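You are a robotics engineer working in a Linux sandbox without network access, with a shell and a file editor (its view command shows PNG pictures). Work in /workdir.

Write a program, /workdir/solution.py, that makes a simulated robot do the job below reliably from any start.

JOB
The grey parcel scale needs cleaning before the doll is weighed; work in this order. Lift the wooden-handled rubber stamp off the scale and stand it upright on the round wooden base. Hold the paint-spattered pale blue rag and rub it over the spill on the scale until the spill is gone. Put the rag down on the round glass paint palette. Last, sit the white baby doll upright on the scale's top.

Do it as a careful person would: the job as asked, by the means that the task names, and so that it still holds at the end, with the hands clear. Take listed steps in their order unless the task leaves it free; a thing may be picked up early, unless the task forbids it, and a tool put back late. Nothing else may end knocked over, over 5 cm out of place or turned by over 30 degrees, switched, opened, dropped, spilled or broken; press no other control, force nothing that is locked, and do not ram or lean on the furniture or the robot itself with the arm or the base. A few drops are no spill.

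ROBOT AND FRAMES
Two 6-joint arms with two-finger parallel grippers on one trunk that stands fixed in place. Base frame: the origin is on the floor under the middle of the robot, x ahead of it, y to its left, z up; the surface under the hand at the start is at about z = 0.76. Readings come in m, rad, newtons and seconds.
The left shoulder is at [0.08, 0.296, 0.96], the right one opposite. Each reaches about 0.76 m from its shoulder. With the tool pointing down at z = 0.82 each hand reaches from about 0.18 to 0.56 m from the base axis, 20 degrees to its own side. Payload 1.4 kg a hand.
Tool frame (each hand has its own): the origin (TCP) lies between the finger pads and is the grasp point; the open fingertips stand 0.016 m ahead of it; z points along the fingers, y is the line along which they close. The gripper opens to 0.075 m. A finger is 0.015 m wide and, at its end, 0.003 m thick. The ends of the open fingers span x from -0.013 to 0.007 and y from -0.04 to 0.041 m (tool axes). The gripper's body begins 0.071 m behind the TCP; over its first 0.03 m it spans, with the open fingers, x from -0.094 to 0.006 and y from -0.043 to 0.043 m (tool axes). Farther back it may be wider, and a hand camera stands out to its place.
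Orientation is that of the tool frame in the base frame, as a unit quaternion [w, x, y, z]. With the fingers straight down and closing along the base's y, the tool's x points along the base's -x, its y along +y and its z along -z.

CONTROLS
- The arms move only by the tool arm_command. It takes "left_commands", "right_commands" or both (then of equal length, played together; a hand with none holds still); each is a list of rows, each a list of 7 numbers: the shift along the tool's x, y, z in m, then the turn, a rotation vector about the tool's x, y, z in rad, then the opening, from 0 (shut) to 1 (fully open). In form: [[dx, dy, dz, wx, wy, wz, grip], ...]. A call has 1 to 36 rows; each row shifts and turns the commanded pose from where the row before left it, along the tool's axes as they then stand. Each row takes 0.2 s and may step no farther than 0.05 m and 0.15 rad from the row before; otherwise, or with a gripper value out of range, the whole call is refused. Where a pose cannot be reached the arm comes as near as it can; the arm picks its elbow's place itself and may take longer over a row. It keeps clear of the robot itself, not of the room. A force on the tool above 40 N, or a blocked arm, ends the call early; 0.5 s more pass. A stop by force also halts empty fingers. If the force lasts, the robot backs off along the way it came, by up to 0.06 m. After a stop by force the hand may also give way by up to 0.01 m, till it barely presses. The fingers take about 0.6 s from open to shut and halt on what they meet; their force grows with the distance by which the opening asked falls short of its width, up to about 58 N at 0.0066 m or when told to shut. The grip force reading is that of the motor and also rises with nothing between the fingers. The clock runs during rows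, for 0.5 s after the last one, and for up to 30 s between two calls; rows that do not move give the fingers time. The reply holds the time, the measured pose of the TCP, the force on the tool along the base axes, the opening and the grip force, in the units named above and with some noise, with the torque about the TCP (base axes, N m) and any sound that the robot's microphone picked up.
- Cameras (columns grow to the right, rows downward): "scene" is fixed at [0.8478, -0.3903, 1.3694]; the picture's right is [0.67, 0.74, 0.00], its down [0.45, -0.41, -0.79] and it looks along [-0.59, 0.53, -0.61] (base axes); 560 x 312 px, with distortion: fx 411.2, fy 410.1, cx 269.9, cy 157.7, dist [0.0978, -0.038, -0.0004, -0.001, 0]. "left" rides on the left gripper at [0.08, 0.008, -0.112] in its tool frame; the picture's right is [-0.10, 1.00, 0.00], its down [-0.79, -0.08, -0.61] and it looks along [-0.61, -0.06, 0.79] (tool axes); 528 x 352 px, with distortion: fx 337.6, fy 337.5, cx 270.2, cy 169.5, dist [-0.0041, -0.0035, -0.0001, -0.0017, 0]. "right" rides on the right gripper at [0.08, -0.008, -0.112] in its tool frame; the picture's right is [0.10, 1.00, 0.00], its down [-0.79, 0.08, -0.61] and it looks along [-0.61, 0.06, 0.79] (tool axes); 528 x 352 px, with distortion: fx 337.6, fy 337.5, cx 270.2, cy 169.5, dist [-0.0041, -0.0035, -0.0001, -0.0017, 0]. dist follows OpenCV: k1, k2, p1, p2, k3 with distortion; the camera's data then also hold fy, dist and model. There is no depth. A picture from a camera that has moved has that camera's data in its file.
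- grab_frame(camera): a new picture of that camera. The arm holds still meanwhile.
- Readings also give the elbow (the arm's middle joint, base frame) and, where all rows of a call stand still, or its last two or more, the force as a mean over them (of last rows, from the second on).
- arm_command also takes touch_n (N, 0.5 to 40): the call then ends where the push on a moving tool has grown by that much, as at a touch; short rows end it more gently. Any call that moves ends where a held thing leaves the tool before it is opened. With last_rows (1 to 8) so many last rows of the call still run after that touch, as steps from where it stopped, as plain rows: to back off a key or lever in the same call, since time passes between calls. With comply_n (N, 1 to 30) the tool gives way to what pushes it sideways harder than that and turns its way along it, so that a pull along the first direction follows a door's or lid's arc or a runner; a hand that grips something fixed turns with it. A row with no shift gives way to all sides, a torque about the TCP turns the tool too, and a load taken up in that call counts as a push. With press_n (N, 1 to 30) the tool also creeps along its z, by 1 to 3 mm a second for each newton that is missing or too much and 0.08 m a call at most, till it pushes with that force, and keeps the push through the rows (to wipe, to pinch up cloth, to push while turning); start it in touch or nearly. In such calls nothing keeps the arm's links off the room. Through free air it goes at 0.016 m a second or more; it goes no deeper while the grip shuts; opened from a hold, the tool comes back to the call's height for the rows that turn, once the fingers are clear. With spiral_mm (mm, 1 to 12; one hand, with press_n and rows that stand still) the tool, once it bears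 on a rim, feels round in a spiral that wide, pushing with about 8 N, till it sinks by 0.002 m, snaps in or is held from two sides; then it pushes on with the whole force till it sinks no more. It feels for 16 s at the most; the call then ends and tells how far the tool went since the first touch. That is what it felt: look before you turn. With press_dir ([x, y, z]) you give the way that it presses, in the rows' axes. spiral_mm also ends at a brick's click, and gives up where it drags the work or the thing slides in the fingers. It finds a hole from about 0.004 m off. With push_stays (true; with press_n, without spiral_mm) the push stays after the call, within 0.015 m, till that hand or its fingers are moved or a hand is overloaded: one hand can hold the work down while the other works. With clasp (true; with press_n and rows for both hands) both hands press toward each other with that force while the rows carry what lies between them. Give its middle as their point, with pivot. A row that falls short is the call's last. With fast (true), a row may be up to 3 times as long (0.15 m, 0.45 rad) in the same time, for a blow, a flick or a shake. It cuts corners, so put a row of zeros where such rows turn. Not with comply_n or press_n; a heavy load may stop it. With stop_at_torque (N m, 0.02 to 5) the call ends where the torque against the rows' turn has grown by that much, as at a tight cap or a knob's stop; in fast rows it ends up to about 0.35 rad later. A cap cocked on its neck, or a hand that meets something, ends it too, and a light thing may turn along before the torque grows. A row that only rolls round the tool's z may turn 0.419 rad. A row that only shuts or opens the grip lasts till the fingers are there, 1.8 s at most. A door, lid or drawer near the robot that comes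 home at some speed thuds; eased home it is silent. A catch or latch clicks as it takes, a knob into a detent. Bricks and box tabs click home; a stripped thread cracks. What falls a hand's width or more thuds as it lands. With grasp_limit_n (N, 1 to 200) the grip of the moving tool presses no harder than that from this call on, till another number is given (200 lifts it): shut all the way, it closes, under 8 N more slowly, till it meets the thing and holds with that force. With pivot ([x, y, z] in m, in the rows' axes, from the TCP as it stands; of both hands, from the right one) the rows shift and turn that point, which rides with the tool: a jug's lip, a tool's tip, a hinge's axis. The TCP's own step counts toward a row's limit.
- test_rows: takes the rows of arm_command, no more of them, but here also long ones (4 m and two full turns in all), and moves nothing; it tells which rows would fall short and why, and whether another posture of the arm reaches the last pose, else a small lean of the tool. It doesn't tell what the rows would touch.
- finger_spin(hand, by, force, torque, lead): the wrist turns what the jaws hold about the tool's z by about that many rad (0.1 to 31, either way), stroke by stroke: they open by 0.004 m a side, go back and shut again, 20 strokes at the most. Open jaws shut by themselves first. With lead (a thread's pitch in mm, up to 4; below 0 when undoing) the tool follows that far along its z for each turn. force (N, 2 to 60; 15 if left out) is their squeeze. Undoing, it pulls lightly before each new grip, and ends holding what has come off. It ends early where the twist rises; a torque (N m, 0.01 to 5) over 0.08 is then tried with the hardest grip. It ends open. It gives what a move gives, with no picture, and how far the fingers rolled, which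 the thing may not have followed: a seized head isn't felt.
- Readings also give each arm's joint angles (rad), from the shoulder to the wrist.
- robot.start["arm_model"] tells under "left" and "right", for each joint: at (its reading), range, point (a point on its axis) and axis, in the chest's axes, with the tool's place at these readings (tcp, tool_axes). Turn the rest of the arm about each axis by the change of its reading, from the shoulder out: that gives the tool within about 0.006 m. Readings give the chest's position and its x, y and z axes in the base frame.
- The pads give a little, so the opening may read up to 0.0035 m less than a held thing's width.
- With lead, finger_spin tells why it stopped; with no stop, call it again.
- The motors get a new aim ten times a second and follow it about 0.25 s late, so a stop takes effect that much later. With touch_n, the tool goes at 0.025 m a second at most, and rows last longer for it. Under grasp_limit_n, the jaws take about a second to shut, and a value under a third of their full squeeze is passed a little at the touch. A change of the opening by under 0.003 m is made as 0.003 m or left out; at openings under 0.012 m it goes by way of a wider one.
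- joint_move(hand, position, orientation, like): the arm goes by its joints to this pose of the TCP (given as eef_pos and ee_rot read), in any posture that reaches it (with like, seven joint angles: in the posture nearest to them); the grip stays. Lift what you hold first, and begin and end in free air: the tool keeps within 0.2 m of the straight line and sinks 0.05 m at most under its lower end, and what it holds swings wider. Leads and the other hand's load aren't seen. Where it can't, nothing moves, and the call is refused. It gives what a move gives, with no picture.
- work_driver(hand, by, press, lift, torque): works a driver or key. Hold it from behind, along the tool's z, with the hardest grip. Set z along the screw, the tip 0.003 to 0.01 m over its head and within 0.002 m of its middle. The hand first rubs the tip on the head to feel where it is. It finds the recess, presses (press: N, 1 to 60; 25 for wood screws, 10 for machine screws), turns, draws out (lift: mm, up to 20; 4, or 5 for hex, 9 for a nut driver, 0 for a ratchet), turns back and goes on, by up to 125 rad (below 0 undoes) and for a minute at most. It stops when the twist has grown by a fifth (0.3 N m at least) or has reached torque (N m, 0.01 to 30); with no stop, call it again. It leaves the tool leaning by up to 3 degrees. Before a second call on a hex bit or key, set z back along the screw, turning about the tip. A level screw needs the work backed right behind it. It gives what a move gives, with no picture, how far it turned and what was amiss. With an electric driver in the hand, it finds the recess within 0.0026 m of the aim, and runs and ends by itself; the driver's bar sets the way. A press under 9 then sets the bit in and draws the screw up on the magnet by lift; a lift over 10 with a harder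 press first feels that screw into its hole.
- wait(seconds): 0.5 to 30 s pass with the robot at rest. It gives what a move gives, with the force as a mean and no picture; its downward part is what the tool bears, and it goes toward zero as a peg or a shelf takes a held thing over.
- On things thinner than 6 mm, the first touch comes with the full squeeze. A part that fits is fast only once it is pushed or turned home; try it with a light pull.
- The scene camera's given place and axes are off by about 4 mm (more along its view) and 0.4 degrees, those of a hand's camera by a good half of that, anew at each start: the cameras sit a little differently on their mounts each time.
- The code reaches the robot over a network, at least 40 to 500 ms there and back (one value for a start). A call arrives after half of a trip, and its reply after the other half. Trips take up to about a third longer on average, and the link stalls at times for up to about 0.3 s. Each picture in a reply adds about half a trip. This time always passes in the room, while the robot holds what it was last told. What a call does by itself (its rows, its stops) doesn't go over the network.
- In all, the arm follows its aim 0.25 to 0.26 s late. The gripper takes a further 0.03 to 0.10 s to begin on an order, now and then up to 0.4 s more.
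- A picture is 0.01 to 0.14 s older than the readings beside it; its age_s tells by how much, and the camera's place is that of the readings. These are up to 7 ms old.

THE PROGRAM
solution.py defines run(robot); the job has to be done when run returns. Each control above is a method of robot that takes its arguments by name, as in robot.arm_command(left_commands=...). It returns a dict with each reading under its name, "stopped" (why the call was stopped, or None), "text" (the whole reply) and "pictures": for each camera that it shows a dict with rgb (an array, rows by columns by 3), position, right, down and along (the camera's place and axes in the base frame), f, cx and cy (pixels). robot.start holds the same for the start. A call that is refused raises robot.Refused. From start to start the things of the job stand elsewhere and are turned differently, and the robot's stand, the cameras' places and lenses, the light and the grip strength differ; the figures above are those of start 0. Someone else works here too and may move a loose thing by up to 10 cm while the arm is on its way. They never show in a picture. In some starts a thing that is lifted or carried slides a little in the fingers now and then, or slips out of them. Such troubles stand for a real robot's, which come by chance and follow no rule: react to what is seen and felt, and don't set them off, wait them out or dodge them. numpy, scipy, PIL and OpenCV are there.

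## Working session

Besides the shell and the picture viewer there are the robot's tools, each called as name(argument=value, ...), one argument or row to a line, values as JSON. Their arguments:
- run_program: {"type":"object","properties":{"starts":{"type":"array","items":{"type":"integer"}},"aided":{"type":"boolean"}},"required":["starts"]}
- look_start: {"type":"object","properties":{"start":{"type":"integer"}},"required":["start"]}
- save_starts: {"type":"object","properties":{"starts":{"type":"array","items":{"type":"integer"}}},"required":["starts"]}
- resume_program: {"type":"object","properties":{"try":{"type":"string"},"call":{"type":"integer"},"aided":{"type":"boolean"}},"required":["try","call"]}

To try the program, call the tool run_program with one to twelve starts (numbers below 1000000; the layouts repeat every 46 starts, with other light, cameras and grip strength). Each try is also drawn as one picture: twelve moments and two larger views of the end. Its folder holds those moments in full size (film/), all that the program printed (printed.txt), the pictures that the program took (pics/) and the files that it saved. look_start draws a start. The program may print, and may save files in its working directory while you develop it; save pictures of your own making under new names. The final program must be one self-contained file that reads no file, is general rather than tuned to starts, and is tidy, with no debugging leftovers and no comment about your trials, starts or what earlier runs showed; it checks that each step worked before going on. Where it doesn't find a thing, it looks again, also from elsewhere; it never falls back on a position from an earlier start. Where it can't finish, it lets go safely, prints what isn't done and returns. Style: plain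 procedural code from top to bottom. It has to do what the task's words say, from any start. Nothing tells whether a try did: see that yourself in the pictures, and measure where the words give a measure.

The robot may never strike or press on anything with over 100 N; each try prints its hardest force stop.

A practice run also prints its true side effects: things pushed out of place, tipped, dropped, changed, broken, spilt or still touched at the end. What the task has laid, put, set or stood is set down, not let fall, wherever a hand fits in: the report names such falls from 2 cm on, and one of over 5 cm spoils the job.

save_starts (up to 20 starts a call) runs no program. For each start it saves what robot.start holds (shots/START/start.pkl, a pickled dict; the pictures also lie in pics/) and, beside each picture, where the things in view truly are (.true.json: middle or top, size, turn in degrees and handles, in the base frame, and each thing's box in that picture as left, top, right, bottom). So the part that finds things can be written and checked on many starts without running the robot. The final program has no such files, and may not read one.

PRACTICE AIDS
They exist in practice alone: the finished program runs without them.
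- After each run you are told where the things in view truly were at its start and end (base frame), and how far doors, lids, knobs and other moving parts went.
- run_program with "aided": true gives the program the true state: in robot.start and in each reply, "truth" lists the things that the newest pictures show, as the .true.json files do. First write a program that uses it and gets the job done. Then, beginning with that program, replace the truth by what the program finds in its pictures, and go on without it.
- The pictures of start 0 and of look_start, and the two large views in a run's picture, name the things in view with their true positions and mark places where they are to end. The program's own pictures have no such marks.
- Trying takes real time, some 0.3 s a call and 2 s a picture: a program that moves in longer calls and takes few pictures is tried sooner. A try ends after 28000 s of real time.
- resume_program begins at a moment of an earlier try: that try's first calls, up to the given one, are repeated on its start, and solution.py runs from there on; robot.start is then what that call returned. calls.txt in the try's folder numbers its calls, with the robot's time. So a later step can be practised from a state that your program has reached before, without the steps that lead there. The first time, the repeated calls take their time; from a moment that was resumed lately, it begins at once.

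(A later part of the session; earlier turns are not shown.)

```bash
cd /workdir/dev; cat c_vision.py
```

```text
# ---------------------------------------------------------------- pictures

def project(view, points):
    local = (points - view["eye"]) @ view["axes"]
    return local[..., :2] / np.maximum(local[..., 2:], 0.02) * view["focal"] + view["centre"]


def sample(image, pixels):
    """Image values at these pixels; zero outside the picture."""
    rows = pixels.reshape(-1, pixels.shape[-2], 2).astype(np.float32)
    values = [cv2.remap(image, rows[first:first + 30000], None, cv2.INTER_LINEAR)
              for first in range(0, len(rows), 30000)]
    return np.concatenate(values).reshape(pixels.shape[:-1] + image.shape[2:])


def grid(middle, half, step):
    """Points of a level square round `middle`; x grows with the first index, y with the second."""
    offsets = np.arange(-round(half / step), round(half / step) + 1) * step
    return np.asarray(middle)[:3] + np.stack(np.meshgrid(offsets, offsets, [0.0], indexing="ij"), -1)[:, :, 0]


def tilted(view, tilt):
    """The view with its camera tipped about the TCP, by angles about the picture's level axes."""
    right = at_height(view["axes"][:, 0], 0.0)
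    spin = turn((tilt[0] * right + tilt[1] * np.cross(UP, right)) / np.linalg.norm(right))
    return {**view, "axes": spin @ view["axes"], "eye": view["tcp"] + spin @ (view["eye"] - view["tcp"]),
            "tipped": spin @ view["tipped"]}


def hide(view, points):
    """Mark what lies behind the hull of these points as not in sight."""
    hull = cv2.convexHull(np.clip(project(view, points), -3000, 3000).astype(np.int32))
    cv2.fillConvexPoly(view["clear"], hull, 0.0)
    cv2.polylines(view["clear"], [hull], True, 0.0, 16)


def hide_gripper(view, hand):
    point, axes = pose(hand)
    gap = now[hand + "_opening"] / 2
    finger = np.array([(0.007, 0, 0.014), (0.007, 0.003, 0.014), (0.007, 0.007, -0.012), (0.007, 0.025, -0.05),
                       (0.007, 0.025, -0.07), (-0.012, 0, 0.012), (-0.08, 0, -0.07), (0.007, 0, -0.07)])
    for side in (-1, 1):
        hide(view, point + (finger + (0, gap, 0)) * (1, side, 1) @ axes.T)
    body = np.array([(x, y, -0.068) for x in (-0.094, 0.007) for y in (-0.08, 0.08)])
    hide(view, point + body @ axes.T)
    if hand in held:
        hide(view, point + load_points(held[hand]))


def look(camera):
    """Take a picture.  Its colours become (light, warmth, green) in logs, the table's being zero."""
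    picture = robot.grab_frame(camera=camera)["pictures"][camera]
    focal, centre = np.array([picture["f"], picture.get("fy", picture["f"])]), np.array([picture["cx"], picture["cy"]])
    lens = np.array([[focal[0], 0, centre[0]], [0, focal[1], centre[1]], [0, 0, 1]]), np.array(picture.get("dist", [0.0] * 5))
    rgb = cv2.undistort(picture["rgb"].astype(np.float32), *lens)
    inside = cv2.undistort(np.ones(rgb.shape[:2], np.float32), *lens) > 0.99
    left, _, right = np.linalg.svd(np.array([picture["right"], picture["down"], picture["along"]]).T)
    view = {"axes": left @ right, "eye": np.array(picture["position"]), "focal": focal, "centre": centre,
            "clear": inside.astype(np.float32), "tcp": np.array(picture["position"]), "tipped": np.eye(3),
            "hand": None}
    if camera in HANDS:
        (read_point, read_axes), (point, axes) = read_pose(camera), pose(camera)
        spin = axes @ read_axes.T
        view.update(axes=spin @ view["axes"], eye=point + spin @ (view["eye"] - read_point), tcp=point, hand=camera)
        hide_gripper(view, camera)
    logs = np.log(cv2.GaussianBlur(rgb, (0, 0), 0.8) + 3.0)
    colour = logs @ np.array([[1 / 3, 1, -0.5], [1 / 3, 0, 1], [1 / 3, -1, -0.5]], np.float32)
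    tints.setdefault(camera, []).append(table_colour(colour[view["clear"] > 0]))
    view["colour"] = colour - np.float32([tints[camera][-1][0], *np.median(tints[camera], axis=0)[1:]])
    return view


def table_colour(colours):
    """The commonest colour among the lighter ones."""
    colours = colours[::7]
    middle = np.median(colours[colours[:, 0] > np.median(colours[:, 0])], axis=0)
    for _ in range(5):
        weights = np.exp(-0.5 * (((colours - middle) / (0.25, 0.06, 0.06)) ** 2).sum(1)) + 1e-12
        middle = np.average(colours, axis=0, weights=weights)
    return middle


def slopes(colour, blur):
    smooth = cv2.GaussianBlur(colour, (0, 0), blur)
    return cv2.Sobel(smooth, -1, 1, 0) * (blur / 8), cv2.Sobel(smooth, -1, 0, 1) * (blur / 8)


def edges(colour, clear, blur):
    """Edge field: its length is near 1 on a clear edge, its angle twice that of the edge's normal."""
    across, down = slopes(colour, blur)
    around = np.ones((2 * round(1.2 * blur) + 1,) * 2)
    steepest = cv2.dilate((across ** 2 + down ** 2).sum(2), around)
    weight = (cv2.erode(clear, around) > 0.9) / (steepest + FAINT_EDGE ** 2)
    field = np.dstack([(across ** 2 - down ** 2).sum(2), 2 * (across * down).sum(2)]) * weight[..., None]
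    return (field - 0.7 * cv2.GaussianBlur(field, (0, 0), 4 * blur)).astype(np.float32)


def doubled(directions):
    """Unit vectors at twice the angle of these."""
    a, b = directions[..., 0], directions[..., 1]
    return np.stack([a * a - b * b, 2 * a * b], -1) / (a * a + b * b + 1e-12)[..., None]


def likeness(name, colour):
    """How well colours suit a thing, from 0 to 1."""
    light, warmth, green = np.moveaxis(colour, -1, 0)
    if name == "doll":
        return ramp(abs(warmth + 0.07), 0.13, 0.06) * ramp(abs(green), 0.08, 0.04) * ramp(light, -2.0, -1.4)
    if name == "base":
        return ramp(warmth, 0.08, 0.18) * ramp(abs(green - 0.06), 0.2, 0.12) * ramp(light, -1.4, -0.9)
    wood = ramp(warmth, 0.2, 0.4) * ramp(abs(green - 0.07), 0.35, 0.2) * ramp(light, -3.2, -2.6)
    if name == "stamp":
        return wood
    if name == "scale":
        return np.maximum(wood, ramp(warmth, -0.01, -0.05) * ramp(light, -1.1, -0.7))
    return np.maximum(ramp(warmth, -0.03, -0.09) * ramp(light, -1.1, -0.7), ramp(abs(green), 0.15, 0.3))


# ---------------------------------------------------------------- finding things in a picture

def rounded_outline(half_x, half_y, corner, step, middle=(0.0, 0.0)):
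    """Points round a level rectangle with round corners, and their outward normals."""
    points, normals = [], []
    for quarter, (depth, width) in enumerate([(half_x, half_y), (half_y, half_x)] * 2):
        spin, inner = turn([0, 0, quarter * np.pi / 2]), np.array([depth - corner, width - corner, 0])
        sides, bends = round(2 * inner[1] / step), round(corner * np.pi / 2 / step)
        for k in range(sides):
            points.append(spin @ (depth, inner[1] * ((2 * k + 1) / sides - 1), 0))
            normals.append(spin[:, 0])
        for k in range(bends):
            normal = heading((k + 0.5) / bends * np.pi / 2)
            points.append(spin @ (inner + corner * normal))
            normals.append(spin @ normal)
    return np.stack([np.array(points) + (*middle, 0), np.array(normals)])


OUTLINES = {
    "scale": np.hstack([rounded_outline(*SCALE_HALF, 0.018, 0.008),
                        rounded_outline(0.012, 0.030, 0.0, 0.006, DISPLAY),
                        rounded_outline(0.009, 0.009, 0.009, 0.005, BUTTON)]),
    "base": rounded_outline(*[RADII["base"]] * 3, 0.006),
    "palette": rounded_outline(*[RADII["palette"]] * 3, 0.008),
    "rag": rounded_outline(*[RADII["rag"]] * 2, 0.0, 0.008),
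}


def ball_outline(name, middles, eye, neck):
    """Points round the visible rim of knobs or heads, their outward normals, and which are free of the neck."""
    rays = middles - eye
    distance = np.linalg.norm(rays, axis=-1, keepdims=True)
    first = np.cross(rays, UP) + (1e-6, 0, 0)
    first /= np.linalg.norm(first, axis=-1, keepdims=True)
    angles = np.linspace(0, 2 * np.pi, 40, endpoint=False)[:, None]
    normals = np.cos(angles) * first[..., None, :] + np.sin(angles) * np.cross(rays / distance, first)[..., None, :]
    radius = BALLS[name] / np.sqrt(np.maximum(1 - (BALLS[name] / distance) ** 2, 0.1))
    return middles[..., None, :] + normals * radius[..., None], normals, normals @ neck < NECKS[name]


def outline(name, place, eye):
    if name in BALLS:
        return ball_outline(name, place[:3], eye, heading(place[3]) if is_toppled(name, place) else -UP)
    points, normals = OUTLINES[name] @ turn([0, 0, place[3]]).T
    if name == "base" and eye is not None:      # on the near side, the outline is that of its foot
        points = points - np.outer(1 + normals @ at_height(eye - place[:3], 0) / flat(eye - place[:3]), 0.006 * UP)
    return points + place[:3], normals, np.ones(len(points), bool)


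def peaks(scores, count, apart):
    """Indices of the highest scores that are some cells apart."""
    scores, found = scores.copy(), []
    for _ in range(count):
        row, column = np.unravel_index(scores.argmax(), scores.shape)
        found.append((row, column))
        cv2.circle(scores, (int(column), int(row)), apart, -1.0, -1)
    return found


@functools.cache
def template(name, yaw):
    """A flat thing from above, in cells: two layers for its outline and one for its colour."""
    points, normals, _ = outline(name, np.array([0, 0, 0, yaw]), None)
    margin = int(flat(OUTLINES[name][0]).max() / CELL) + 6
    layers = np.zeros((2 * margin + 1, 2 * margin + 1, 3), np.float32)
    cells = np.round(points[:, 1::-1] / CELL).astype(np.int32) + margin
    layers[cells[:, 1], cells[:, 0], :2] = doubled(normals[:, 1::-1]) / len(points)
    inside = cv2.fillConvexPoly(np.zeros(layers.shape[:2]), cv2.convexHull(cells), 1.0)
    around = cv2.dilate(inside, cv2.getStructuringElement(cv2.MORPH_ELLIPSE, (11, 11))) - inside
    layers[..., 2] = 0.6 * inside / inside.sum() - 0.3 * around / around.sum()
    return layers


def flat_guesses(view, name, middle, half):
    """Scores and places (x, y, z, yaw) where a top view looks most like a flat thing."""
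    margin = len(template(name, 0.0)) // 2
    cells = grid(at_height(middle, TOPS[name]), half + margin * CELL, CELL)
    pixels = project(view, cells)
    colour, clear = sample(cv2.blur(view["colour"], (3, 3)), pixels), sample(view["clear"], pixels)
    layers = np.dstack([1.5 * cv2.GaussianBlur(edges(colour, clear, 0.8), (0, 0), 0.9),
                        (likeness(name, colour) - 0.5) * clear]).astype(np.float32)
    yaws = np.arange(0, SYMMETRY.get(name, 0.01), 0.08)
    scores = np.array([cv2.matchTemplate(layers, template(name, yaw), cv2.TM_CCORR) for yaw in yaws])
    if name == "scale":                         # its display more likely faces the robot
        scores += 0.02 * np.cos(yaws)[:, None, None] - 0.02
    best, turns, cells = scores.max(0), scores.argmax(0), cells[margin:-margin, margin:-margin]
    return [(best[at], np.append(cells[at], yaws[turns[at]])) for at in peaks(best, 3, margin // 2)]


def body_heading(view, name, ball):
    """The heading from a toppled knob or head to the rest of the thing."""
    across, down = slopes(view["colour"], 1.5)
    shading = cv2.blur(ramp(np.sqrt((across ** 2 + down ** 2).sum(2)), 0.004, 0.015), (9, 9))
    angles = np.arange(72) * np.pi / 36
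    rays = np.array([ball + np.outer(np.linspace(1.2, 3.2, 12) * BALLS[name], heading(angle)) for angle in angles])
    scores = sample(likeness(name, view["colour"]) * shading * view["clear"], project(view, rays)).mean(1)
    return angles[gaussian_filter1d(scores, 3, mode="wrap").argmax()]


def ball_guesses(view, name, middle, half):
    """Scores and places where the picture looks most like a knob or a head."""
    level = grid(at_height(middle, 0.0), half, BALLS[name] / 7)
    level += floor(level)[..., None] * UP
    filled = likeness(name, view["colour"]) * view["clear"]
    heights = [STANDS[name], BALLS[name] + 0.004] if name in handled else [STANDS[name]]
    guesses = []
    for height, lift in itertools.product(heights, (-0.008, 0.0, 0.008) if view["hand"] else (0.0,)):
        cells, upright = level + (height + lift) * UP, height == STANDS[name]
        middles = project(view, cells)
        likely = sample(cv2.blur(filled, (15, 15)), middles) > 0.25
        if not likely.any():
            continue
        points, _, free = ball_outline(name, cells[likely], view["eye"], -UP * upright)
        pixels = project(view, points)
        outward = pixels - middles[likely][:, None]
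        field = edges(view["colour"], view["clear"], max(1.0, np.percentile(flat(outward), 75) / 14))
        evidence = (sample(field, pixels) * doubled(outward)).sum(-1)
        scores = np.zeros(likely.shape)
        scores[likely] = (evidence * free).sum(-1) / free.sum(-1) * sample(filled, pixels - 0.3 * outward).mean(-1)
        guesses += [(scores[at], np.append(cells[at], 0.0 if upright else body_heading(view, name, cells[at])))
                    for at in peaks(scores, 3, 7)]
    return guesses


def rim(view, name, place):
    """A thing's outline in the picture: pixels, their normals, and which of them count."""
    points, normals, free = outline(name, place, view["eye"])
    along = np.cross(normals, points - view["eye"] if name in BALLS else UP)
    pixels = project(view, points)
    tangents = project(view, points + 1e-3 * along) - pixels
    return pixels, tangents[:, ::-1] * (1, -1) / (flat(tangents)[:, None] + 1e-12), free


def leeway(view, name, place):
    """How many pixels a first guess of the outline may be off."""
    return 0.25 * BALLS.get(name, 0.028) * view["focal"][0] / np.linalg.norm(place[:3] - view["eye"])


def fit_outline(view, name, place, tilt=(0.0, 0.0), loose=0.002):
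    """Pull a thing's outline onto the picture's edges, while the camera may tip by about `loose`.

    Returns the thing's place and the camera's tilt."""
    state = np.array([*place, *tilt])
    usual = np.array([place[2], place[3], 0, 0])
    spread = np.array([0.005 + 0.2 * loose if view["hand"] else 0.001, 1.0, loose, loose])
    smooth = cv2.GaussianBlur(view["colour"], (0, 0), 0.8)
    span, steps = leeway(view, name, place), np.linspace(-1, 1, 41)
    for reach in (span, 0.6 * span, 0.35 * span, 0.25 * span):
        pixels, normals, free = rim(tilted(view, state[4:]), name, state[:4])
        lines = pixels[:, None] + max(reach, 2.0) * steps[:, None] * normals[:, None]
        change = sample(smooth, lines + normals[:, None]) - sample(smooth, lines - normals[:, None])
        pull = np.linalg.norm(change, axis=-1) * (1 - 0.5 * steps ** 2)
        targets = lines[np.arange(len(lines)), pull.argmax(1)]
        weights = ramp(pull.max(1), 0.0, 0.06) * free * (sample(view["clear"], lines).min(1) > 0.9)
        weights *= np.sqrt(TRUST[name] / len(weights))

        def misses(state):
            pixels = rim(tilted(view, state[4:]), name, state[:4])[0]
            off = ((pixels - targets) * normals).sum(1) / (0.4 + 0.08 * span)
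            return np.append(weights * off / (1 + off ** 2) ** 0.25, (state[2:] - usual) / spread)

        state = least_squares(misses, state, x_scale=0.01, max_nfev=8).x
    return state[:4], state[4:]


def rating(view, name, place):
    """From 0 to 1: how well the outline lies on edges and encloses the thing's colours."""
    pixels, normals, free = rim(view, name, place)
    seen = free & (sample(view["clear"], pixels) > 0.9)
    if seen.sum() < 0.25 * free.sum():
        return 0.0
    blur = max(1.0, leeway(view, name, place) / 5)
    sharp = (sample(edges(view["colour"], view["clear"], blur), pixels) * doubled(normals)).sum(-1)
    lines = pixels + np.multiply.outer((-0.7 * blur, 0, 0.7 * blur), normals)
    across, down = (sample(slope, lines) for slope in slopes(view["colour"], blur))
    square = ((across * normals[:, :1] + down * normals[:, 1:]) ** 2).sum(-1)
    askew = ((across * normals[:, 1:] - down * normals[:, :1]) ** 2).sum(-1)
    aligned = (square / (square + 4 * askew + 0.36 * FAINT_EDGE ** 2)).max(0)
    middle = project(view, place[:3])
    within = middle + np.multiply.outer((0.3, 0.6, 0.85), pixels - middle)
    clear = sample(view["clear"], within)
    filling = (likeness(name, sample(view["colour"], within)) * clear).sum() / (clear.sum() + 1)
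    return (0.83 * (aligned - 0.4) + 0.8 * sharp)[seen].sum() / (seen.sum() + 0.05 * free.sum()) * ramp(filling, 0, 0.7)


def overlaps(name, place):
    """Whether a flat thing at this place would lie on one that is surer to be told."""
    order = list(RADII)
    return name in RADII and any(flat(place - things[other]) < 0.75 * (RADII[name] + RADII[other])
                                 for other in order[:order.index(name)] if other in things)


def bare_glass(cells, colour):
    """Which cells of a top view show the palette itself."""
    if "palette" not in things:
        return np.zeros(cells.shape[:-1], bool)
    return (flat(cells - things["palette"][:3]) < RADII["palette"] + 0.012) & (colour[..., 1] < -0.05)


def locate_heap(view, middle, half):
    """The place of the crumpled rag, a patch full of folds with a few red spatters; or None."""
    cells = grid(at_height(middle, TABLE + 0.025), half + 0.05, CELL)
    pixels = project(view, cells)
    colour = sample(cv2.blur(view["colour"], (3, 3)), pixels)
    clear = cv2.erode(sample(view["clear"], pixels), np.ones((5, 5))) > 0.9
    across, down = slopes(colour, 0.8)
    folds = ramp(np.sqrt((across ** 2 + down ** 2).sum(2)), 0.004, 0.012) * clear
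    glass = cv2.morphologyEx(bare_glass(cells, colour).astype(np.uint8), cv2.MORPH_CLOSE, np.ones((7, 7)))
    red = cv2.blur(((colour[..., 2] < -0.15) & clear).astype(np.float32), (35, 35))
    scores = cv2.GaussianBlur(folds * (1 - 0.6 * glass), (0, 0), 7) * ramp(red, 0, 0.004) * ramp(red, 0.3, 0.2)
    best = peaks(scores - 0.3 * (flat(cells - middle[:3]) / half) ** 2, 1, 1)[0]
    return np.append(at_height(cells[best], TOPS["rag"]), 0.0) if scores[best] > 0.78 else None


def locate(view, name, middle, half=0.13, expected=True):
    """A thing's place as a picture shows it round `middle`, where it may be `expected`; or None.

    A camera that isn't calibrated yet may be tipped by several degrees; the view is put right."""
    heap = locate_heap(view, middle, half) if name == "rag" and name in handled else None
    if heap is not None:
        return heap
    unsure = view["hand"] is not None and view["hand"] not in bias
    leaning = held.get(view["hand"]) in BALLS
    loose = 0.08 if unsure else 0.06 if leaning else 0.01 if view["hand"] and name == "scale" else 0.002
    guess = ball_guesses if name in BALLS else flat_guesses
    guesses = [(score, place, (pitch, 0.0)) for pitch in (np.radians([-6, -3, 0, 3, 6]) if unsure else [0.0])
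               for score, place in guess(tilted(view, (pitch, 0.0)), name, middle, half) if not overlaps(name, place)]
    if expected and name in BALLS:
        guesses += [(score, place, (0.0, 0.0)) for score, place in guess(view, name, middle, 0.012)[::3]]
    guesses.sort(key=lambda g: -g[0] - 0.15 * expected * ramp(flat(g[1][:2] - middle[:2]), 0.04, 0.02))
    best, result = GOOD[name], None
    for score, place, tilt in guesses[:5]:
        place, tilt = fit_outline(view, name, place, tilt, loose)
        merit = (rating(tilted(view, tilt), name, place) + 0.5 * score - 0.15 * is_toppled(name, place)
                 + 0.2 * expected * ramp(flat(place[:2] - middle[:2]), 0.04, 0.02))
        if merit > best:
            best, result = merit, (place, tilt)
    if result is None:
        return None
    view.update(tilted(view, result[1]))
    return result[0]


def spot(view, name, middle=None, half=0.13, beyond=0.0):
    """Look for a thing round `middle` or else round its last place; note where it is, if `beyond` that place."""
    place = locate(view, name, things[name] if middle is None else middle, half, middle is None)
    if place is not None and (not beyond or flat(place - things[name]) > beyond):
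        things[name] = place
    return place is not None


def stains(view):
    """Points of the scale's top, in its own axes, that this picture shows stained."""
    cells = grid(PAN, 0.078, 0.0015)
    pixels = project(view, on_scale(cells))
    colour = sample(cv2.GaussianBlur(view["colour"], (0, 0), 1.0), pixels)
    seen = (sample(view["clear"], pixels) > 0.9) & (abs(cells[..., 1]) < 0.074)
    if not seen.any():
        return cells[seen]
    clean = np.percentile(colour[seen], 35, axis=0)
    over = colour - clean
    return cells[seen & (over[..., 1] > 0.07 + 0.3 * ramp(over[..., 0], 0.1, 0.4))]
```

```bash
cd /workdir/dev; cat d_job.py; cat z_log.py
```

```text
# ---------------------------------------------------------------- looking for things

def look_at(hand, point, aside=0.0, back=0.0):
    """A picture from above, with the point before the fingers or `aside` of them."""
    distance = flat(point[:3] - pivot[hand])
    angle = bearing(hand, point) + aside / max(distance, 0.25)
    reach = max(0.15, np.interp(distance, (0.22, 0.40, 0.65), (0.15, 0.32, 0.43)) - back)
    axes = attitude(angle, np.interp(distance, (0.40, 0.65), (0.0, 0.33)))
    while reach < 0.25 and not feasible(hand, [(polar(hand, reach, angle, 0.975), axes)]):
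        reach += 0.025
    if hand not in held:
        grip[hand] = 1.0
    travel(hand, polar(hand, reach, angle, 0.975), axes)
    return look(hand)


def confirm(name, hand):
    """Look at a thing's last place, and follow it if it has moved.  Returns the picture that shows it."""
    for _ in range(3):
        last = things[name]
        view = look_at(hand, last)
        if not spot(view, name, last if name in handled else None):
            return None
        if flat(things[name] - last) < 0.04:
            return view
    return None


def find(name, hand):
    """Get a close picture of a thing: at its last place, or else after a search over the table."""
    view = confirm(name, hand) if name in things else None
    side = np.sign(pivot[hand][1])
    places = [polar(hand, distance, side * angle, TABLE) for distance, angles in
              ((0.22, (0.4, -0.1, -0.55)), (0.34, (0.5, 0.0, -0.5, -0.95)), (0.52, (0.25, -0.2, -0.6, -1.0)))
              for angle in angles]
    start = things.get(name, polar(hand, 0.4, -0.4 * side, TABLE))[:3]
    for place in sorted(places, key=lambda place: flat(place - start)):
        if view:
            break
        if spot(look_at(hand, place), name, place, 0.27):
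            view = confirm(name, hand)
    if not view:
        things.pop(name, None)
    return view


def calibrate(hand):
    """Learn from the scale's outline how far the hand is turned and shifted against its readings."""
    known = things.get("scale")
    view = find("scale", hand)
    if not view:
        return False
    (point, axes), place, swing = pose(hand), things["scale"], 0.0
    if known is None or flat(place - known) > 0.04:
        known = place
    elif np.cos(known[3] - place[3]) > np.cos(0.18):
        swing = known[3] - place[3]
    things["scale"] = np.array([known[0], known[1], TOPS["scale"], place[3] + swing])
    spin = turn([0, 0, swing])
    bias[hand] = axes.T @ spin @ view["tipped"] @ axes, things["scale"][:3] - point - spin @ (place[:3] - point)
    return True


def has_moved(name):
    """Whether the scene camera sees a thing away from where it was."""
    last, limit = (overview[name], 0.02) if name in overview else (things[name], 0.035)
    place = locate(look("scene"), name, last)
    if place is None:
        return False
    overview[name] = place
    if flat(place - last) < limit:
        return False
    things[name] = place
    return True


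# ---------------------------------------------------------------- standing the stamp and the doll somewhere

def seat(target):
    """The point of a target that a thing is to stand on."""
    return at_height(on_scale(PAN) if target == "scale" else things[target], TOPS[target])


def plan_carry(hand, name, target):
    """A lean and tool axes that suit both the grasp and the target, so that the thing stays upright."""
    ball, goal = things[name][:3], seat(target) + STANDS[name] * UP
    for margin, lean in itertools.product(MARGINS, LEANS):
        if choose_axes(hand, name, [goal, goal + 0.035 * UP], [lean], 0.06, [margin]) is not None:
            axes = choose_axes(hand, name, [ball, ball + 0.04 * UP], [lean], 0.09, [margin])
            if axes is not None:
                return lean, axes
    return None, None


def grasp(hand, name, axes):
    """Steer the open fingers round the knob or head by the hand's camera, and shut them."""
    grip[hand] = 1.0
    low = name == "stamp" and is_toppled(name, things[name])
    for back, tolerance in ((0.095, 0.02), (0.05, 0.006), (0.005 if low else -0.002, 0.0035)):
        short = axes @ (PAD_X, 0.0, back)
        for _ in range(3):
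            aim = things[name][:3] - short
            if pose(hand)[0][2] > TRAVEL_HEIGHT - 0.012 and flat(aim - pose(hand)[0]) > 0.06:
                arrived = travel(hand, aim, axes)
            else:
                arrived = move(hand, aim, axes, step=0.015, within=0.8 * tolerance)
            seen = arrived and spot(look(hand), name, half=0.13 if back > 0.01 else 0.015)
            off = np.linalg.norm(things[name][:3] - short - pose(hand)[0])
            if not arrived or off > 0.035 or (back == 0.05 and not seen):
                return False
            if off < tolerance:
                break
    handled.add(name)
    set_grip(hand, 0.0, grasp_limit_n=30)
    if fills_grip(hand, name):
        held[hand] = name
    return hand in held


def let_go(hand):
    """Open the fingers and draw them back along their length."""
    held.pop(hand, None)
    set_grip(hand, 1.0)
    point, axes = pose(hand)
    if point[2] < 0.9:
        move(hand, point - 0.07 * axes[:, 2] + 0.005 * UP, step=0.02)


def set_down(hand):
    """Lower the held stamp or doll till it stands, and let go."""
    name, point = held[hand], pose(hand)[0]
    standing = floor(point) + STANDS[name]
    if point[2] > standing + 0.035 and not move(hand, at_height(point, standing + 0.025), step=0.015):
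        return
    feel_down(hand, TABLE + BALLS[name])
    if hand in held:
        things[name] = np.append(pose(hand)[0], 0.0)
        nudge(hand, 0.007 * UP)
        let_go(hand)


def carry_to(hand, point, axes, within=None):
    """Take the held thing to a pose, low over the table and round or over what is in its way."""
    name, (start, start_axes) = held[hand], pose(hand)
    outward = heading(bearing(hand, (start + point) / 2))
    routes = [path_through(hand, [(point, axes)], 0.02)]
    for shift in (0.05 * outward, -0.05 * outward, 0.1 * outward, -0.1 * outward, 0.12 * UP):
        routes.append(path_through(hand, [(start + shift, start_axes), (point + shift, axes), (point, axes)], 0.02))
    risks = [sum(max(0.012 - room(hand, name, [p]), 0.0) for p in route) for route in routes]
    if not play(hand, rows_through(hand, routes[np.argmin(risks)])):
        return False
    return within is None or move(hand, point, axes, within=within)


def look_past_load(hand, target, lean, height):
    """Find a target anew with the stamp or the doll in the hand, which hides the picture's middle."""
    name, goal = held[hand], seat(target)
    distance, angle = flat(goal - pivot[hand]), bearing(hand, goal)
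    side = 1 if bearing(hand, pose(hand)[0]) > angle else -1
    for z, way, (back, aside) in itertools.product((height, 0.99), (side, -side), OUTLOOKS[name]):
        turned = angle + way * aside / distance
        stop = polar(hand, distance - back, turned, z), attitude(turned, lean)
        if suits(hand, name, [stop], 0.01):
            if not carry_to(hand, *stop):
                return False
            if spot(look(hand), target, beyond=0.03):
                return True
    return False


def carry_over(hand, target, lean, offset):
    """Bring the held thing over its target.  `offset` is by how much the arm, so leaning, has to aim past."""
    name, point = held[hand], pose(hand)[0]
    height = TOPS["scale"] + 0.022 + STANDS[name]
    lifted = np.array([max(point[0], SLAB_FRONT + LOADS[name][-1][0] + 0.02), point[1], height])
    if not move(hand, lifted, step=0.012, within=0.005):
        return False
    for _ in range(3):
        if not look_past_load(hand, target, lean, height):
            return False
        swing = bearing(hand, seat(target)) - bearing(hand, point)
        goal = at_height(seat(target) + turn([0, 0, swing]) @ offset, height)
        axes = choose_axes(hand, name, [goal, goal - 0.025 * UP], [lean], 0.04)
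        if axes is None:
            axes = choose_axes(hand, name, [goal, goal - 0.025 * UP], [lean + 0.06, lean + 0.12], 0.04)
        if axes is None or not carry_to(hand, goal, axes, within=0.004):
            return False
        if not has_moved(target):
            return True
    return False


def plan_raise(name):
    """A hand, its axes for taking a toppled thing, and its pose for putting that down; or None.

    There the thing is to hang upright or, where no hand can tip so far, to lie a better way round."""
    ball, toward, length = things[name][:3], things[name][3], 0.8 * STANDS[name]
    rise = ball[2] - BALLS[name] - floor(ball + length * heading(toward))
    level = np.cross(UP, heading(toward))
    hands = sorted(HANDS, key=lambda hand: flat(ball - pivot[hand]))
    ways = [(np.arccos(ramp(rise, 0, length)), 0.6), (0, 0), (0, -0.3), (0, 0.3), (0, -0.6), (0, 0.6)]
    for (tip, lean), hand, flip in itertools.product(ways, hands, (0, np.pi)):
        first = turn(-lean * level) @ attitude(toward + flip, 0.0)
        if not suits(hand, name, [(ball + shift, first) for shift in (-0.09 * first[:, 2], 0, length * UP)]):
            continue
        twist = np.angle(np.exp(1j * (toward + flip - bearing(hand, ball))))
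        asides = sorted((1.9, 0.9, 0.0, -0.9, -1.9), key=lambda aside: abs(aside - twist))
        for place, aside in itertools.product((seat("scale"), ball), asides):
            goal = at_height(place, TOPS["scale"] + 0.03 + STANDS[name])
            last = turn([0, 0, bearing(hand, goal) + aside - toward - flip]) @ turn(tip * level) @ first
            if (tip or np.cos(aside + flip) > 0) and suits(hand, name, [(goal, last), (goal - 0.04 * UP, last)]):
                return hand, first, (goal, last)
    return None


def raise_fallen(name):
    """Take a toppled thing by its knob or head and stand it up.  Returns whether there was a way to try."""
    plan = all(park(hand) for hand in HANDS) and plan_raise(name)
    if not plan:
        return False
    hand, first, (goal, last) = plan
    if grasp(hand, name, first) and move(hand, at_height(pose(hand)[0], goal[2]), step=0.01):
        carry_to(hand, goal, last, within=0.01)
    if hand in held:
        set_down(hand)
    else:
        let_go(hand)
    return park(hand)


def find_with_either(name, hand):
    """Find a thing with this hand's camera or else, from another side, with the other's."""
    return find(name, hand) or (park(hand) and find(name, OTHER[hand]) and park(OTHER[hand]))


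def stands_on(hand, name, target, tolerance):
    """Whether the hand's camera sees the knob or head at its standing height over the target's middle."""
    view = find(target, hand)
    if not (view and spot(view, name, seat(target), 0.06)):
        return False
    return flat(things[name][:3] - seat(target)) < tolerance and not is_toppled(name, things[name])


def stand_on(hand, name, target, tolerance):
    """Stand the stamp or the doll upright on its target."""
    for _ in range(8):
        if held or not (find(target, hand) and find_with_either(name, hand)):
            return False
        if is_toppled(name, things[name]):
            if not raise_fallen(name):
                return False
            continue
        seen = things[name][:3]
        lean, axes = plan_carry(hand, name, target)
        if axes is None:
            return False
        if not grasp(hand, name, axes):
            let_go(hand)
            continue
        origin = pose(hand)
        offset = (origin[0] - seen) * (flat(origin[0] - seen) < 0.03)
        if not carry_over(hand, target, lean, offset) and hand in held:
            carry_to(hand, at_height(origin[0], pose(hand)[0][2]), origin[1], within=0.005)
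        if hand in held:
            set_down(hand)
        if hand not in held and stands_on(hand, name, target, tolerance):
            return True
    return False


# ---------------------------------------------------------------- the rag

def take_rag(hand):
    """Pinch the rag at its middle and lift it."""
    for _ in range(5):
        if not find("rag", hand):
            return False
        rag, lies_flat = things["rag"], "rag" not in handled
        surface = floor(rag[:3])
        axes = choose_axes(hand, "rag", [at_height(rag, surface + 0.015), at_height(rag, 0.92)])
        if axes is None:
            return False
        grip[hand] = 0.8
        travel(hand, at_height(rag, surface + 0.1), axes)
        if lies_flat and not (spot(look(hand), "rag") and flat(things["rag"] - rag) < 0.03):
            continue
        above = at_height(things["rag"], surface + (0.04 if lies_flat else 0.055))
        if not move(hand, above, axes, within=0.005) or (lies_flat and has_moved("rag")):
            continue
        feel_down(hand, surface - 0.01, force=14 if lies_flat else 10)
        set_grip(hand, 0.0, grasp_limit_n=200)
        handled.add("rag")
        if fills_grip(hand, "rag"):
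            held[hand] = "rag"
        if move(hand, at_height(pose(hand)[0], TRAVEL_HEIGHT), within=0.012) and hand in held:
            return True
        let_go(hand)
    return False


def look_past_rag(hand, target, beyond=0.0):
    """Find a target anew with the rag in the hand, which hides the picture's middle."""
    for aside, back in ((0.16, 0.05), (-0.16, 0.05), (0.24, 0.1), (0.05, 0.2)):
        view = look_at(hand, things[target], aside, back)
        if hand not in held:
            return False
        if spot(view, target, beyond=beyond):
            return True
    return False


def inspect_scale(hand):
    """The stained points of the scale's top, or None.  Two pictures, as glare hides a part in each."""
    view = find("scale", hand)
    if not view:
        return None
    points = [stains(view)]
    view = look_at(hand, on_scale(PAN), back=0.1)
    if spot(view, "scale"):
        points.append(stains(view))
    park(hand)
    return np.vstack(points)


def strokes(points, along, margin):
    """Turning points of a zigzag over these points of the scale's top; `along` is 0 or 1, for x or y."""
    points = np.clip(points, PAN - RUB_HALF, PAN + RUB_HALF)
    across = points[:, 1 - along]
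    low, high = np.clip([across.min() - margin, across.max() + margin], *(PAN[1 - along] + (-RUB_HALF, RUB_HALF)))
    corners = []
    for count, line in enumerate(np.linspace(low, high, int((high - low) / 0.012) + 2)):
        near = points[abs(across - line) <= abs(across - line).min() + 0.012, along]
        half = max(np.ptp(near) / 2 + 0.012, 0.04) * (-1) ** count
        for end in (near.min() + near.max()) / 2 + np.array([half, -half]):
            corners.append((line, end, 0.0) if along else (end, line, 0.0))
    return np.clip(corners, PAN - RUB_HALF, PAN + RUB_HALF)


def rub(hand, zigzag):
    """Rub the held rag over the scale's top, from one of these points to the next.  Returns whether it did."""
    if not look_past_rag(hand, "scale"):
        return False
    corners = on_scale(zigzag)
    for name in BALLS.keys() & things.keys():
        away = (corners - things[name][:3]) * (1, 1, 0)
        corners += away * np.maximum((BALLS[name] + 0.072) / flat(away) - 1, 0.0)[:, None]
    middle = corners.mean(0)
    axes = choose_axes(hand, "rag", [middle + 0.15 * UP, *(corners + 0.015 * UP)])
    if axes is None or not travel(hand, middle + 0.045 * UP, axes, within=0.005) or has_moved("scale"):
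        return False
    if not feel_down(hand, TOPS["scale"], force=4):
        return False
    height = pose(hand)[0][2]
    poses = path_through(hand, [(at_height(point, height), axes) for point in [*corners, middle]], 0.015)
    return play(hand, rows_through(hand, poses), press_n=3, press_dir=[float(v) for v in -read_pose(hand)[1][2]])


def wipe_scale(hand, other):
    """Rub the spill with the rag in one hand, till the other hand's camera sees none of it."""
    rubs = 0
    for _ in range(12):
        if hand not in held and not take_rag(hand):
            return False
        if not park(hand):
            continue
        points = inspect_scale(other)
        if points is None:
            return False
        if rubs and len(points) < (8 if rubs < 5 else 80):
            return True
        points = points if len(points) else grid(PAN, 0.04, 0.04).reshape(-1, 3)
        rubs += rub(hand, strokes(points, 1 - rubs % 2, 0.02 if rubs else 0.006))
    return False


def lies_on_palette(hand):
    """Whether the hand's camera sees the rag on the palette's middle."""
    view = look_at(hand, things["palette"])
    spot(view, "palette", beyond=0.03)
    return spot(view, "rag") and flat(things["rag"] - things["palette"]) < 0.045


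def lay_rag(hand):
    """Lower the rag onto the palette and let go of it."""
    for _ in range(5):
        if hand not in held and not take_rag(hand):
            return False
        if not look_past_rag(hand, "palette", 0.025):
            continue
        palette = things["palette"][:3]
        axes = choose_axes(hand, "rag", [palette + 0.03 * UP, palette + 0.15 * UP])
        if axes is None:
            return False
        if not travel(hand, palette + 0.14 * UP, axes, within=0.005) or has_moved("palette"):
            continue
        if move(hand, palette + 0.035 * UP, axes, step=0.015, within=0.005):
            things["rag"] = np.append(palette, 0.0)
            let_go(hand)
            if lies_on_palette(hand):
                return True
    return False


# ---------------------------------------------------------------- the job

def prepare():
    """Take a first look over the table and calibrate both hands."""
    for hand in HANDS:
        park(hand)
    view = look("scene")
    for name in ("scale", "base", "palette", "rag", "doll"):
        spot(view, name, np.array([0.42, 0.05, TABLE]), 0.42)
    overview.update(things)
    if not (calibrate("left") and find("palette", "left") and park("left") and calibrate("right")):
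        return False
    things["stamp"] = np.append(on_scale(PAN) + STANDS["stamp"] * UP, 0.0)
    return bool(find("doll", "right"))


def clear_hands():
    """Put down whatever is still held, and take both hands away."""
    for hand in HANDS:
        if held.get(hand) == "rag":
            point = pose(hand)[0]
            move(hand, at_height(point, floor(point) + 0.04), step=0.02)
            let_go(hand)
        elif hand in held:
            set_down(hand)
        park(hand)


def run(the_robot):
    global robot
    robot = the_robot
    for record in (now, held, bias, tints, things, overview, handled):
        record.clear()
    now.update(robot.start)
    for hand in HANDS:
        grip[hand] = 1.0
        pivot[hand] = at_height(robot.start["arm_model"][hand]["point"][0], now["chest position"][2])

    steps = [("find the things", prepare),
             ("stand the stamp on the wooden base", lambda: stand_on("right", "stamp", "base", 0.025) and park("right")),
             ("wipe the spill off the scale", lambda: wipe_scale("left", "right")),
             ("put the rag on the palette", lambda: lay_rag("left") and park("left")),
             ("sit the doll on the scale", lambda: stand_on("right", "doll", "scale", 0.035))]
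    try:
        while steps and steps[0][1]():
            print("Done:", steps.pop(0)[0])
    except robot.Refused as refusal:
        print("The robot refused a call:", refusal)
    clear_hands()
    for task, _ in steps:
        print("Not done:", task)


import pickle, time, traceback
SHOTS=[]; LAST={}; DEPTH=[0]
def log(*a): open('log.txt','a').write(f"{now.get('clock',0):6.1f} "+' '*DEPTH[0]+' '.join(map(str,a))+'\n')
TN=dict(scale='parcel scale',base='display base',palette='glass lid palette',rag='paint rag',stamp='rubber stamp',doll='doll head')
def _true(name):
    t=LAST.get((TN[name],False))
    return None if t is None else np.array(t['handles'][0] if name in BALLS else t['centre'])
def _track(r):
    for t in r.get('truth') or []:
        k=(t['name'],'top' in t)
        if k in LAST and not k[1] and t['name'] in('rubber stamp','display base','paint rag','glass lid palette','baby doll','parcel scale','moss bag'):
            o,c=np.array(LAST[k]['centre']),np.array(t['centre'])
            if np.linalg.norm(o-c)>0.004 and not any(h in t['name'] for h in held.values()): log('MOVED',t['name'],o,'->',c,t.get('yaw'),t.get('tilt'))
        LAST[k]=t
def _fmt(a):
    if isinstance(a,np.ndarray): return str(a.round(3).tolist()) if a.size<=4 else f'<{a.shape}>'
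    if isinstance(a,dict): return 'view'
    if isinstance(a,(float,np.floating)): return f'{a:.3f}'
    if isinstance(a,(tuple,list)): return '('+','.join(map(_fmt,a))+')' if len(a)<4 else '[..]'
    return str(a)
STACK=[]
def _wrap(fn):
    f=globals()[fn]
    def g(*a,**k):
        log('>',fn,*map(_fmt,a)); DEPTH[0]+=1; STACK.append(fn)
        try: r=f(*a,**k)
        finally: DEPTH[0]-=1; STACK.pop()
        extra=''
        if a and isinstance(a[0],str) and a[0] in HANDS: h=a[0]; extra=f"tcp {_fmt(pose(h)[0])} op {now[h+'_opening']} {now[h+'_finger_force']} Fz {now[h+'_wrist_force'][2]}"
        if fn=='calibrate' and r: extra=f"bias {np.degrees(Rotation.from_matrix(bias[h][0]).as_rotvec()).round(1)} {_fmt(bias[h][1])}"
        if fn in('carry_over','set_down','grasp'): extra+=' '+' '.join(f"{n}:{LAST[n,False]['centre']} tilt {LAST[n,False].get('tilt')}" for n in('rubber stamp','baby doll') if (n,False) in LAST)
        log('<',fn,_fmt(r),extra); return r
    globals()[fn]=g
for _f in WRAP:
    if _f in globals(): _wrap(_f)
_play=play
def play(hand,rows,**o):
    was=held.get(hand); ok=_play(hand,rows,**o)
    if not ok: log('STOP',hand,was,held.get(hand),STOPS[-1:],_fmt(pose(hand)[0]),now[hand+'_opening'])
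    return ok
_look=look
def look(c):
    v=_look(c); v['index']=len(SHOTS)-1; return v
_locate=locate; _rating=rating; RATES=[]
def rating(v,n,p):
    r=_rating(v,n,p); RATES.append((round(float(r),2),p)); return r
def locate(v,name,middle,*a,**k):
    RATES.clear(); t0=time.time(); p=_locate(v,name,middle,*a,**k); T=_true(name); ok=p is not None; last=things.get(name)
    mine=[r for r,q in RATES if ok and q is p]; other=[r for r,q in RATES if not ok or flat(q-p)>0.02]
    log('spot' if ok else 'MISS',name,f"#{v['index']}",v['hand'] or 'scene',_fmt(p) if ok else '','r',mine or [0],'other',max(other,default=None),'shift',None if last is None or not ok else (1e3*(p-last)[:3]).round().astype(int),'err',None if T is None or not ok else (1e3*(p[:3]-T)).round().astype(int),f'{time.time()-t0:.1f}s')
    return p
STOPS=[]
class Spy:
    def __init__(s,r): s.r=r; s.start=r.start; s.Refused=r.Refused
    def __getattr__(s,k): return getattr(s.r,k)
    def arm_command(s,**k):
        r=s.r.arm_command(**k); _track(r)
        if r['stopped']: STOPS.append(r['stopped'])
        snd=[l for l in r['text'].split('\n') if 'sound' in l.lower() or 'heard' in l.lower()]
        if snd: log('SOUND',snd)
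        return r
    def grab_frame(s,camera):
        r=s.r.grab_frame(camera=camera); _track(r)
        SHOTS.append(dict(cam=camera,tag='/'.join(STACK[-2:]),pic=r['pictures'][camera],truth=list(LAST.values()),r={k:v for k,v in now.items() if k not in('pictures','truth','arm_model')},bias=dict(bias),held=dict(held),things=dict(things),handled=set(handled),tints={k:list(v) for k,v in tints.items()}))
        return r
_run=run
def run(r):
    SHOTS.clear(); LAST.clear(); _track(r.start)
    try: _run(Spy(r))
    except Exception: log(traceback.format_exc()); raise
    finally: log('END'); pickle.dump(SHOTS,open('shots.pkl','wb'))
```

```bash
cd /workdir/runs; ls | tail -30; cat 025_2395/log.txt | cut -c1-210 | sed -n 1,400p | grep -v "spot scale\|spot palette" | sed -n 25,110p
```

```text
014_start741
014_start788
014_start835
014_start882
014_start929
015_start2300
015_start2302
015_start2303
015_start2305
015_start2307
015_start2310
016_start2303
017_start2307
018_start2303
019_start2307
020_start2303
021_start2303
022_start2302
023_start2307
024_start2346
024_start2348
024_start2350
024_start2353
024_start2357
024_start2360
025_start2393
025_start2395
025_start2398
025_start2402
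025_start2405cat: 025_2395/log.txt: No such file or directory
```

```bash
cd /workdir/dev; cat f_tp.py; cat ed.py; cat off.py
```

```text
def info(name):
    if name=='doll': b=LAST['baby doll',False]; return np.array(LAST['doll head',False]['centre']),np.array(b['centre']),b.get('tilt')
    b=LAST['rubber stamp',False]; return np.array(b['handles'][0]),np.array(b['centre']),b.get('tilt')
DONE=set(); RNG=[None]
_lpl=look_past_load
def look_past_load(hand,target,lean,height):
    name=held[hand]
    if name in DONE: return _lpl(hand,target,lean,height)
    DONE.add(name); rng=RNG[0]; p=pose(hand)[0]
    mid=at_height(p+rng.uniform(0.35,0.7)*(seat(target)-p),height); ax=attitude(bearing(hand,mid),lean)
    carry_to(hand,mid,ax)
    for _ in range(20):
        t=turn(0.75*heading(rng.uniform(0,6.28)))@ax
        if t[2,2]<-0.6 and suits(hand,name,[(mid-0.005*UP,t)]): break
    move(hand,mid-0.005*UP,t); set_grip(hand,1.0); now.update(robot.wait(seconds=1.5)); held.pop(hand,None)
    things[name]=np.append(at_height(mid,things[name][2]),0); look('scene'); log('DROP',name,info(name))
    return False
def job(r):
    global robot
    robot=r; now.update(r.start); DONE.clear(); RNG[0]=np.random.default_rng(int(abs(r.start['pictures']['scene']['position'][0])*1e4))
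    for hand in HANDS:
        grip[hand]=1.0; pivot[hand]=at_height(robot.start["arm_model"][hand]["point"][0], now["chest position"][2])
    prepare()
    for name,target,tol in (('stamp','base',0.025),('doll','scale',0.035)):
        ok=stand_on('right',name,target,tol); park('right'); look('scene'); log('FINAL',name,ok,info(name))
    clear_hands()
_run=job
def sub(f,a,b):
    s=open(f).read(); assert s.count(a)==1,(f,a,s.count(a)); open(f,'w').write(s.replace(a,b))
def between(f,a,b,new):
    s=open(f).read(); i=s.index(a); j=s.index(b,i) if b else len(s); open(f,'w').write(s[:i]+new+s[j:])
A,B,C,D,Z='a_head.py','b_motion.py','c_vision.py','d_job.py','z_log.py'
import pickle,glob,sys,time
from mont import *
exec(open('/workdir/dev/clean.py').read())
pivot.update(left=np.array([0.06,0.3,0.96]),right=np.array([0.06,-0.3,0.96]))
TN=dict(scale='parcel scale',base='display base',palette='glass lid palette',rag='paint rag',stamp='rubber stamp',doll='doll head')
def shots(run): return pickle.load(open(f'/workdir/runs/{run}/shots.pkl','rb'))
class Fake:
    def grab_frame(s,camera): return {'pictures':{camera:s.pic}}
robot=Fake()
def state(s):
    for d,k in ((now,'r'),(bias,'bias'),(held,'held'),(things,'things')): d.clear(); d.update(s[k])
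    for h in bias:
        if np.ndim(bias[h][1])==0: bias[h]=(bias[h][0],bias[h][1]*UP)
    handled.clear(); handled.update(s.get('handled',s.get('crumpled',())))
    tints.clear(); tints.update({k:list(v) for k,v in s['tints'].items()})
def view_of(s):
    state(s); robot.pic=s['pic']; return look(s['cam'])
def true(s,name):
    for t in s['truth']:
        if t['name']==TN[name] and 'top' not in t: return np.array(t['handles'][0] if name in BALLS else t['centre'])
def br(im):
    m=np.percentile(im,97); return np.clip(im*(max(1,200/m)),0,255).astype(np.uint8)
```

```bash
cd /workdir/runs; cut -c1-200 025_start2395/log.txt | grep -v "spot scale\|spot palette" | sed -n 18,90p
```

```text
  29.8  > find base right
  32.4   spot base #5 right [0.443, -0.196, 0.773, -0.007] r [0.86] other -0.1 shift [-10  -1   1] err [-15   1   7] 0.3s
  32.4  < find view 
  32.4  > find stamp right
  35.0   spot stamp #6 right [0.346, 0.091, 0.832, -0.0] r [1.0] other 0.31 shift [52 17 -7] err [ 0 10 -7] 0.6s
  36.8   spot stamp #7 right [0.347, 0.089, 0.833, 0.0] r [1.0] other None shift [ 1 -2  1] err [ 1  8 -6] 0.6s
  36.8  < find view 
  36.8  > plan_carry right stamp base
  36.8  < plan_carry (0.279,<(3, 3)>) tcp [0.267, -0.01, 0.975] op 0.075 0.2 Fz -3.1
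  36.8  > grasp right stamp <(3, 3)>
  40.7   spot stamp #8 right [0.341, 0.093, 0.834, 0.0] r [0.98] other None shift [-5  3  1] err [-5 12 -5] 0.6s
  43.1   spot stamp #9 right [0.336, 0.091, 0.839, -0.0] r [1.04] other None shift [-5 -1  5] err [-10  10   0] 0.7s
  44.9   spot stamp #10 right [0.337, 0.091, 0.838, 0.0] r [1.04] other None shift [0 0 0] err [-9 10 -1] 1.1s
  47.4   spot stamp #11 right [0.336, 0.09, 0.84, -0.0] r [1.02] other None shift [-1 -1  1] err [-10   9   1] 1.4s
  51.4  < grasp True tcp [0.335, 0.091, 0.836] op 0.0301 27.1 Fz 2.7 rubber stamp:[0.348, 0.08, 0.817] tilt 0 baby doll:[0.303, -0.243, 0.795] tilt 0
  51.4  > carry_over right base 0.279 [-0.011, 0.001, 0.004]
  60.3   STOP right stamp None [] [0.379, -0.018, 0.862] 0.0745
  62.5   DROP stamp (array([ 0.337, -0.086,  0.776]), array([ 0.358, -0.08 ,  0.776]), 89)
  62.5  < carry_over False tcp [0.379, -0.018, 0.862] op 0.0745 0.0 Fz -0.2 rubber stamp:[0.358, -0.08, 0.776] tilt 89 baby doll:[0.303, -0.243, 0.795] tilt 0
  62.5  > stands_on right stamp base 0.025
  62.5   > find base right
  69.5    spot base #13 right [0.445, -0.197, 0.773, -0.08] r [0.85] other 0.09 shift [ 2 -1  0] err [-13   0   7] 0.2s
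  69.5   < find view 
  69.5   MISS stamp #13 right  r [0] other 0.46 shift None err None 0.7s
  69.5  < stands_on False tcp [0.369, -0.217, 0.977] op 0.0745 0.1 Fz 1.4
  69.5  > find base right
  71.5   spot base #14 right [0.445, -0.198, 0.773, -0.107] r [0.84] other 0.1 shift [ 0 -1  0] err [-13  -1   7] 0.3s
  71.5  < find view 
  71.5  > find stamp right
  73.6   spot stamp #15 right [0.332, -0.082, 0.771, 0.262] r [0.86] other 0.26 shift [-44 -62 -69] err [-5  4 -5] 0.7s
  75.7   MISS stamp #16 right  r [0] other 0.86 shift None err None 0.7s
  77.7   spot stamp #17 right [0.332, -0.083, 0.77, 0.262] r [0.85] other 0.41 shift [ 0 -1  0] err [-5  3 -6] 0.7s
  79.8   spot stamp #18 right [0.332, -0.082, 0.77, 0.262] r [0.87] other 0.42 shift [1 1 0] err [-5  4 -6] 0.7s
  79.8  < find view 
  79.8  > raise_fallen stamp
  83.6   > plan_raise stamp
  83.6   < plan_raise (right,<(3, 3)>,([0.294, 0.074, 0.869],<(3, 3)>)) 
  83.6   > grasp right stamp <(3, 3)>
  88.2    MOVED rubber stamp [ 0.358 -0.08   0.776] -> [ 0.331 -0.095  0.776] 108.0 89
  89.5    MOVED rubber stamp [ 0.331 -0.095  0.776] -> [ 0.313 -0.105  0.776] 108.0 89
  89.5    MISS stamp #19 right  r [0] other 0.49 shift None err None 1.3s
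  89.5    MOVED rubber stamp [ 0.313 -0.105  0.776] -> [ 0.293 -0.116  0.776] 108.0 89
  94.0    MISS stamp #20 right  r [0] other 0.34 shift None err None 1.4s
  94.0   < grasp False tcp [0.303, -0.091, 0.809] op 0.0745 0.2 Fz -1.5 rubber stamp:[0.293, -0.116, 0.776] tilt 89 baby doll:[0.303, -0.243, 0.795] tilt 0
 103.5  < raise_fallen True 
 103.5  > find base right
 105.9   spot base #21 right [0.444, -0.197, 0.773, -0.105] r [0.85] other 0.06 shift [-1  1  0] err [-14   0   7] 0.2s
 105.9  < find view 
 105.9  > find stamp right
 108.0   spot stamp #22 right [0.267, -0.118, 0.771, 0.262] r [0.86] other None shift [-66 -35   0] err [-6  5 -5] 0.6s
 110.2   MISS stamp #23 right  r [0] other 0.88 shift None err None 0.6s
 112.4   MISS stamp #24 right  r [0] other 0.86 shift None err None 0.7s
 114.5   MISS stamp #25 right  r [0] other 0.84 shift None err None 0.7s
 117.1   spot stamp #26 right [0.268, -0.119, 0.771, 0.262] r [0.87] other 0.32 shift [ 1 -1  0] err [-5  4 -5] 0.6s
 119.5   MISS stamp #27 right  r [0] other 0.85 shift None err None 0.6s
 122.3   MISS stamp #28 right  r [0] other 0.83 shift None err None 0.7s
 124.6   MISS stamp #29 right  r [0] other 0.28 shift None err None 0.7s
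 127.8   MISS stamp #30 right  r [0] other 0.31 shift None err None 0.7s
 130.3   MISS stamp #31 right  r [0] other 0.26 shift None err None 0.7s
 135.2   MISS stamp #32 right  r [0] other 0.5 shift None err None 0.9s
 138.6   MISS stamp #33 right  r [0] other 0.36 shift None err None 0.8s
 141.8   MISS stamp #34 right  r [0] other 0.4 shift None err None 1.0s
 144.5   MISS stamp #35 right  r [0] other 0.5 shift None err None 0.7s
 144.5  < find None 
 147.5  > find stamp left
 150.2   spot stamp #36 left [0.265, -0.126, 0.779, 0.349] r [0.86] other 0.58 shift None err [-8 -3  3] 0.6s
 153.0   spot stamp #37 left [0.278, -0.116, 0.771, 0.349] r [0.89] other 0.47 shift [13 10 -7] err [ 5  7 -5] 0.7s
 153.0  < find view 
 158.0  > raise_fallen stamp
 158.0   > plan_raise stamp
 158.0   < plan_raise None 
 158.0  < raise_fallen False 
 158.0 < stand_on False tcp [0.234, -0.442, 0.974] op 0.0745 0.0 Fz 1.3
```

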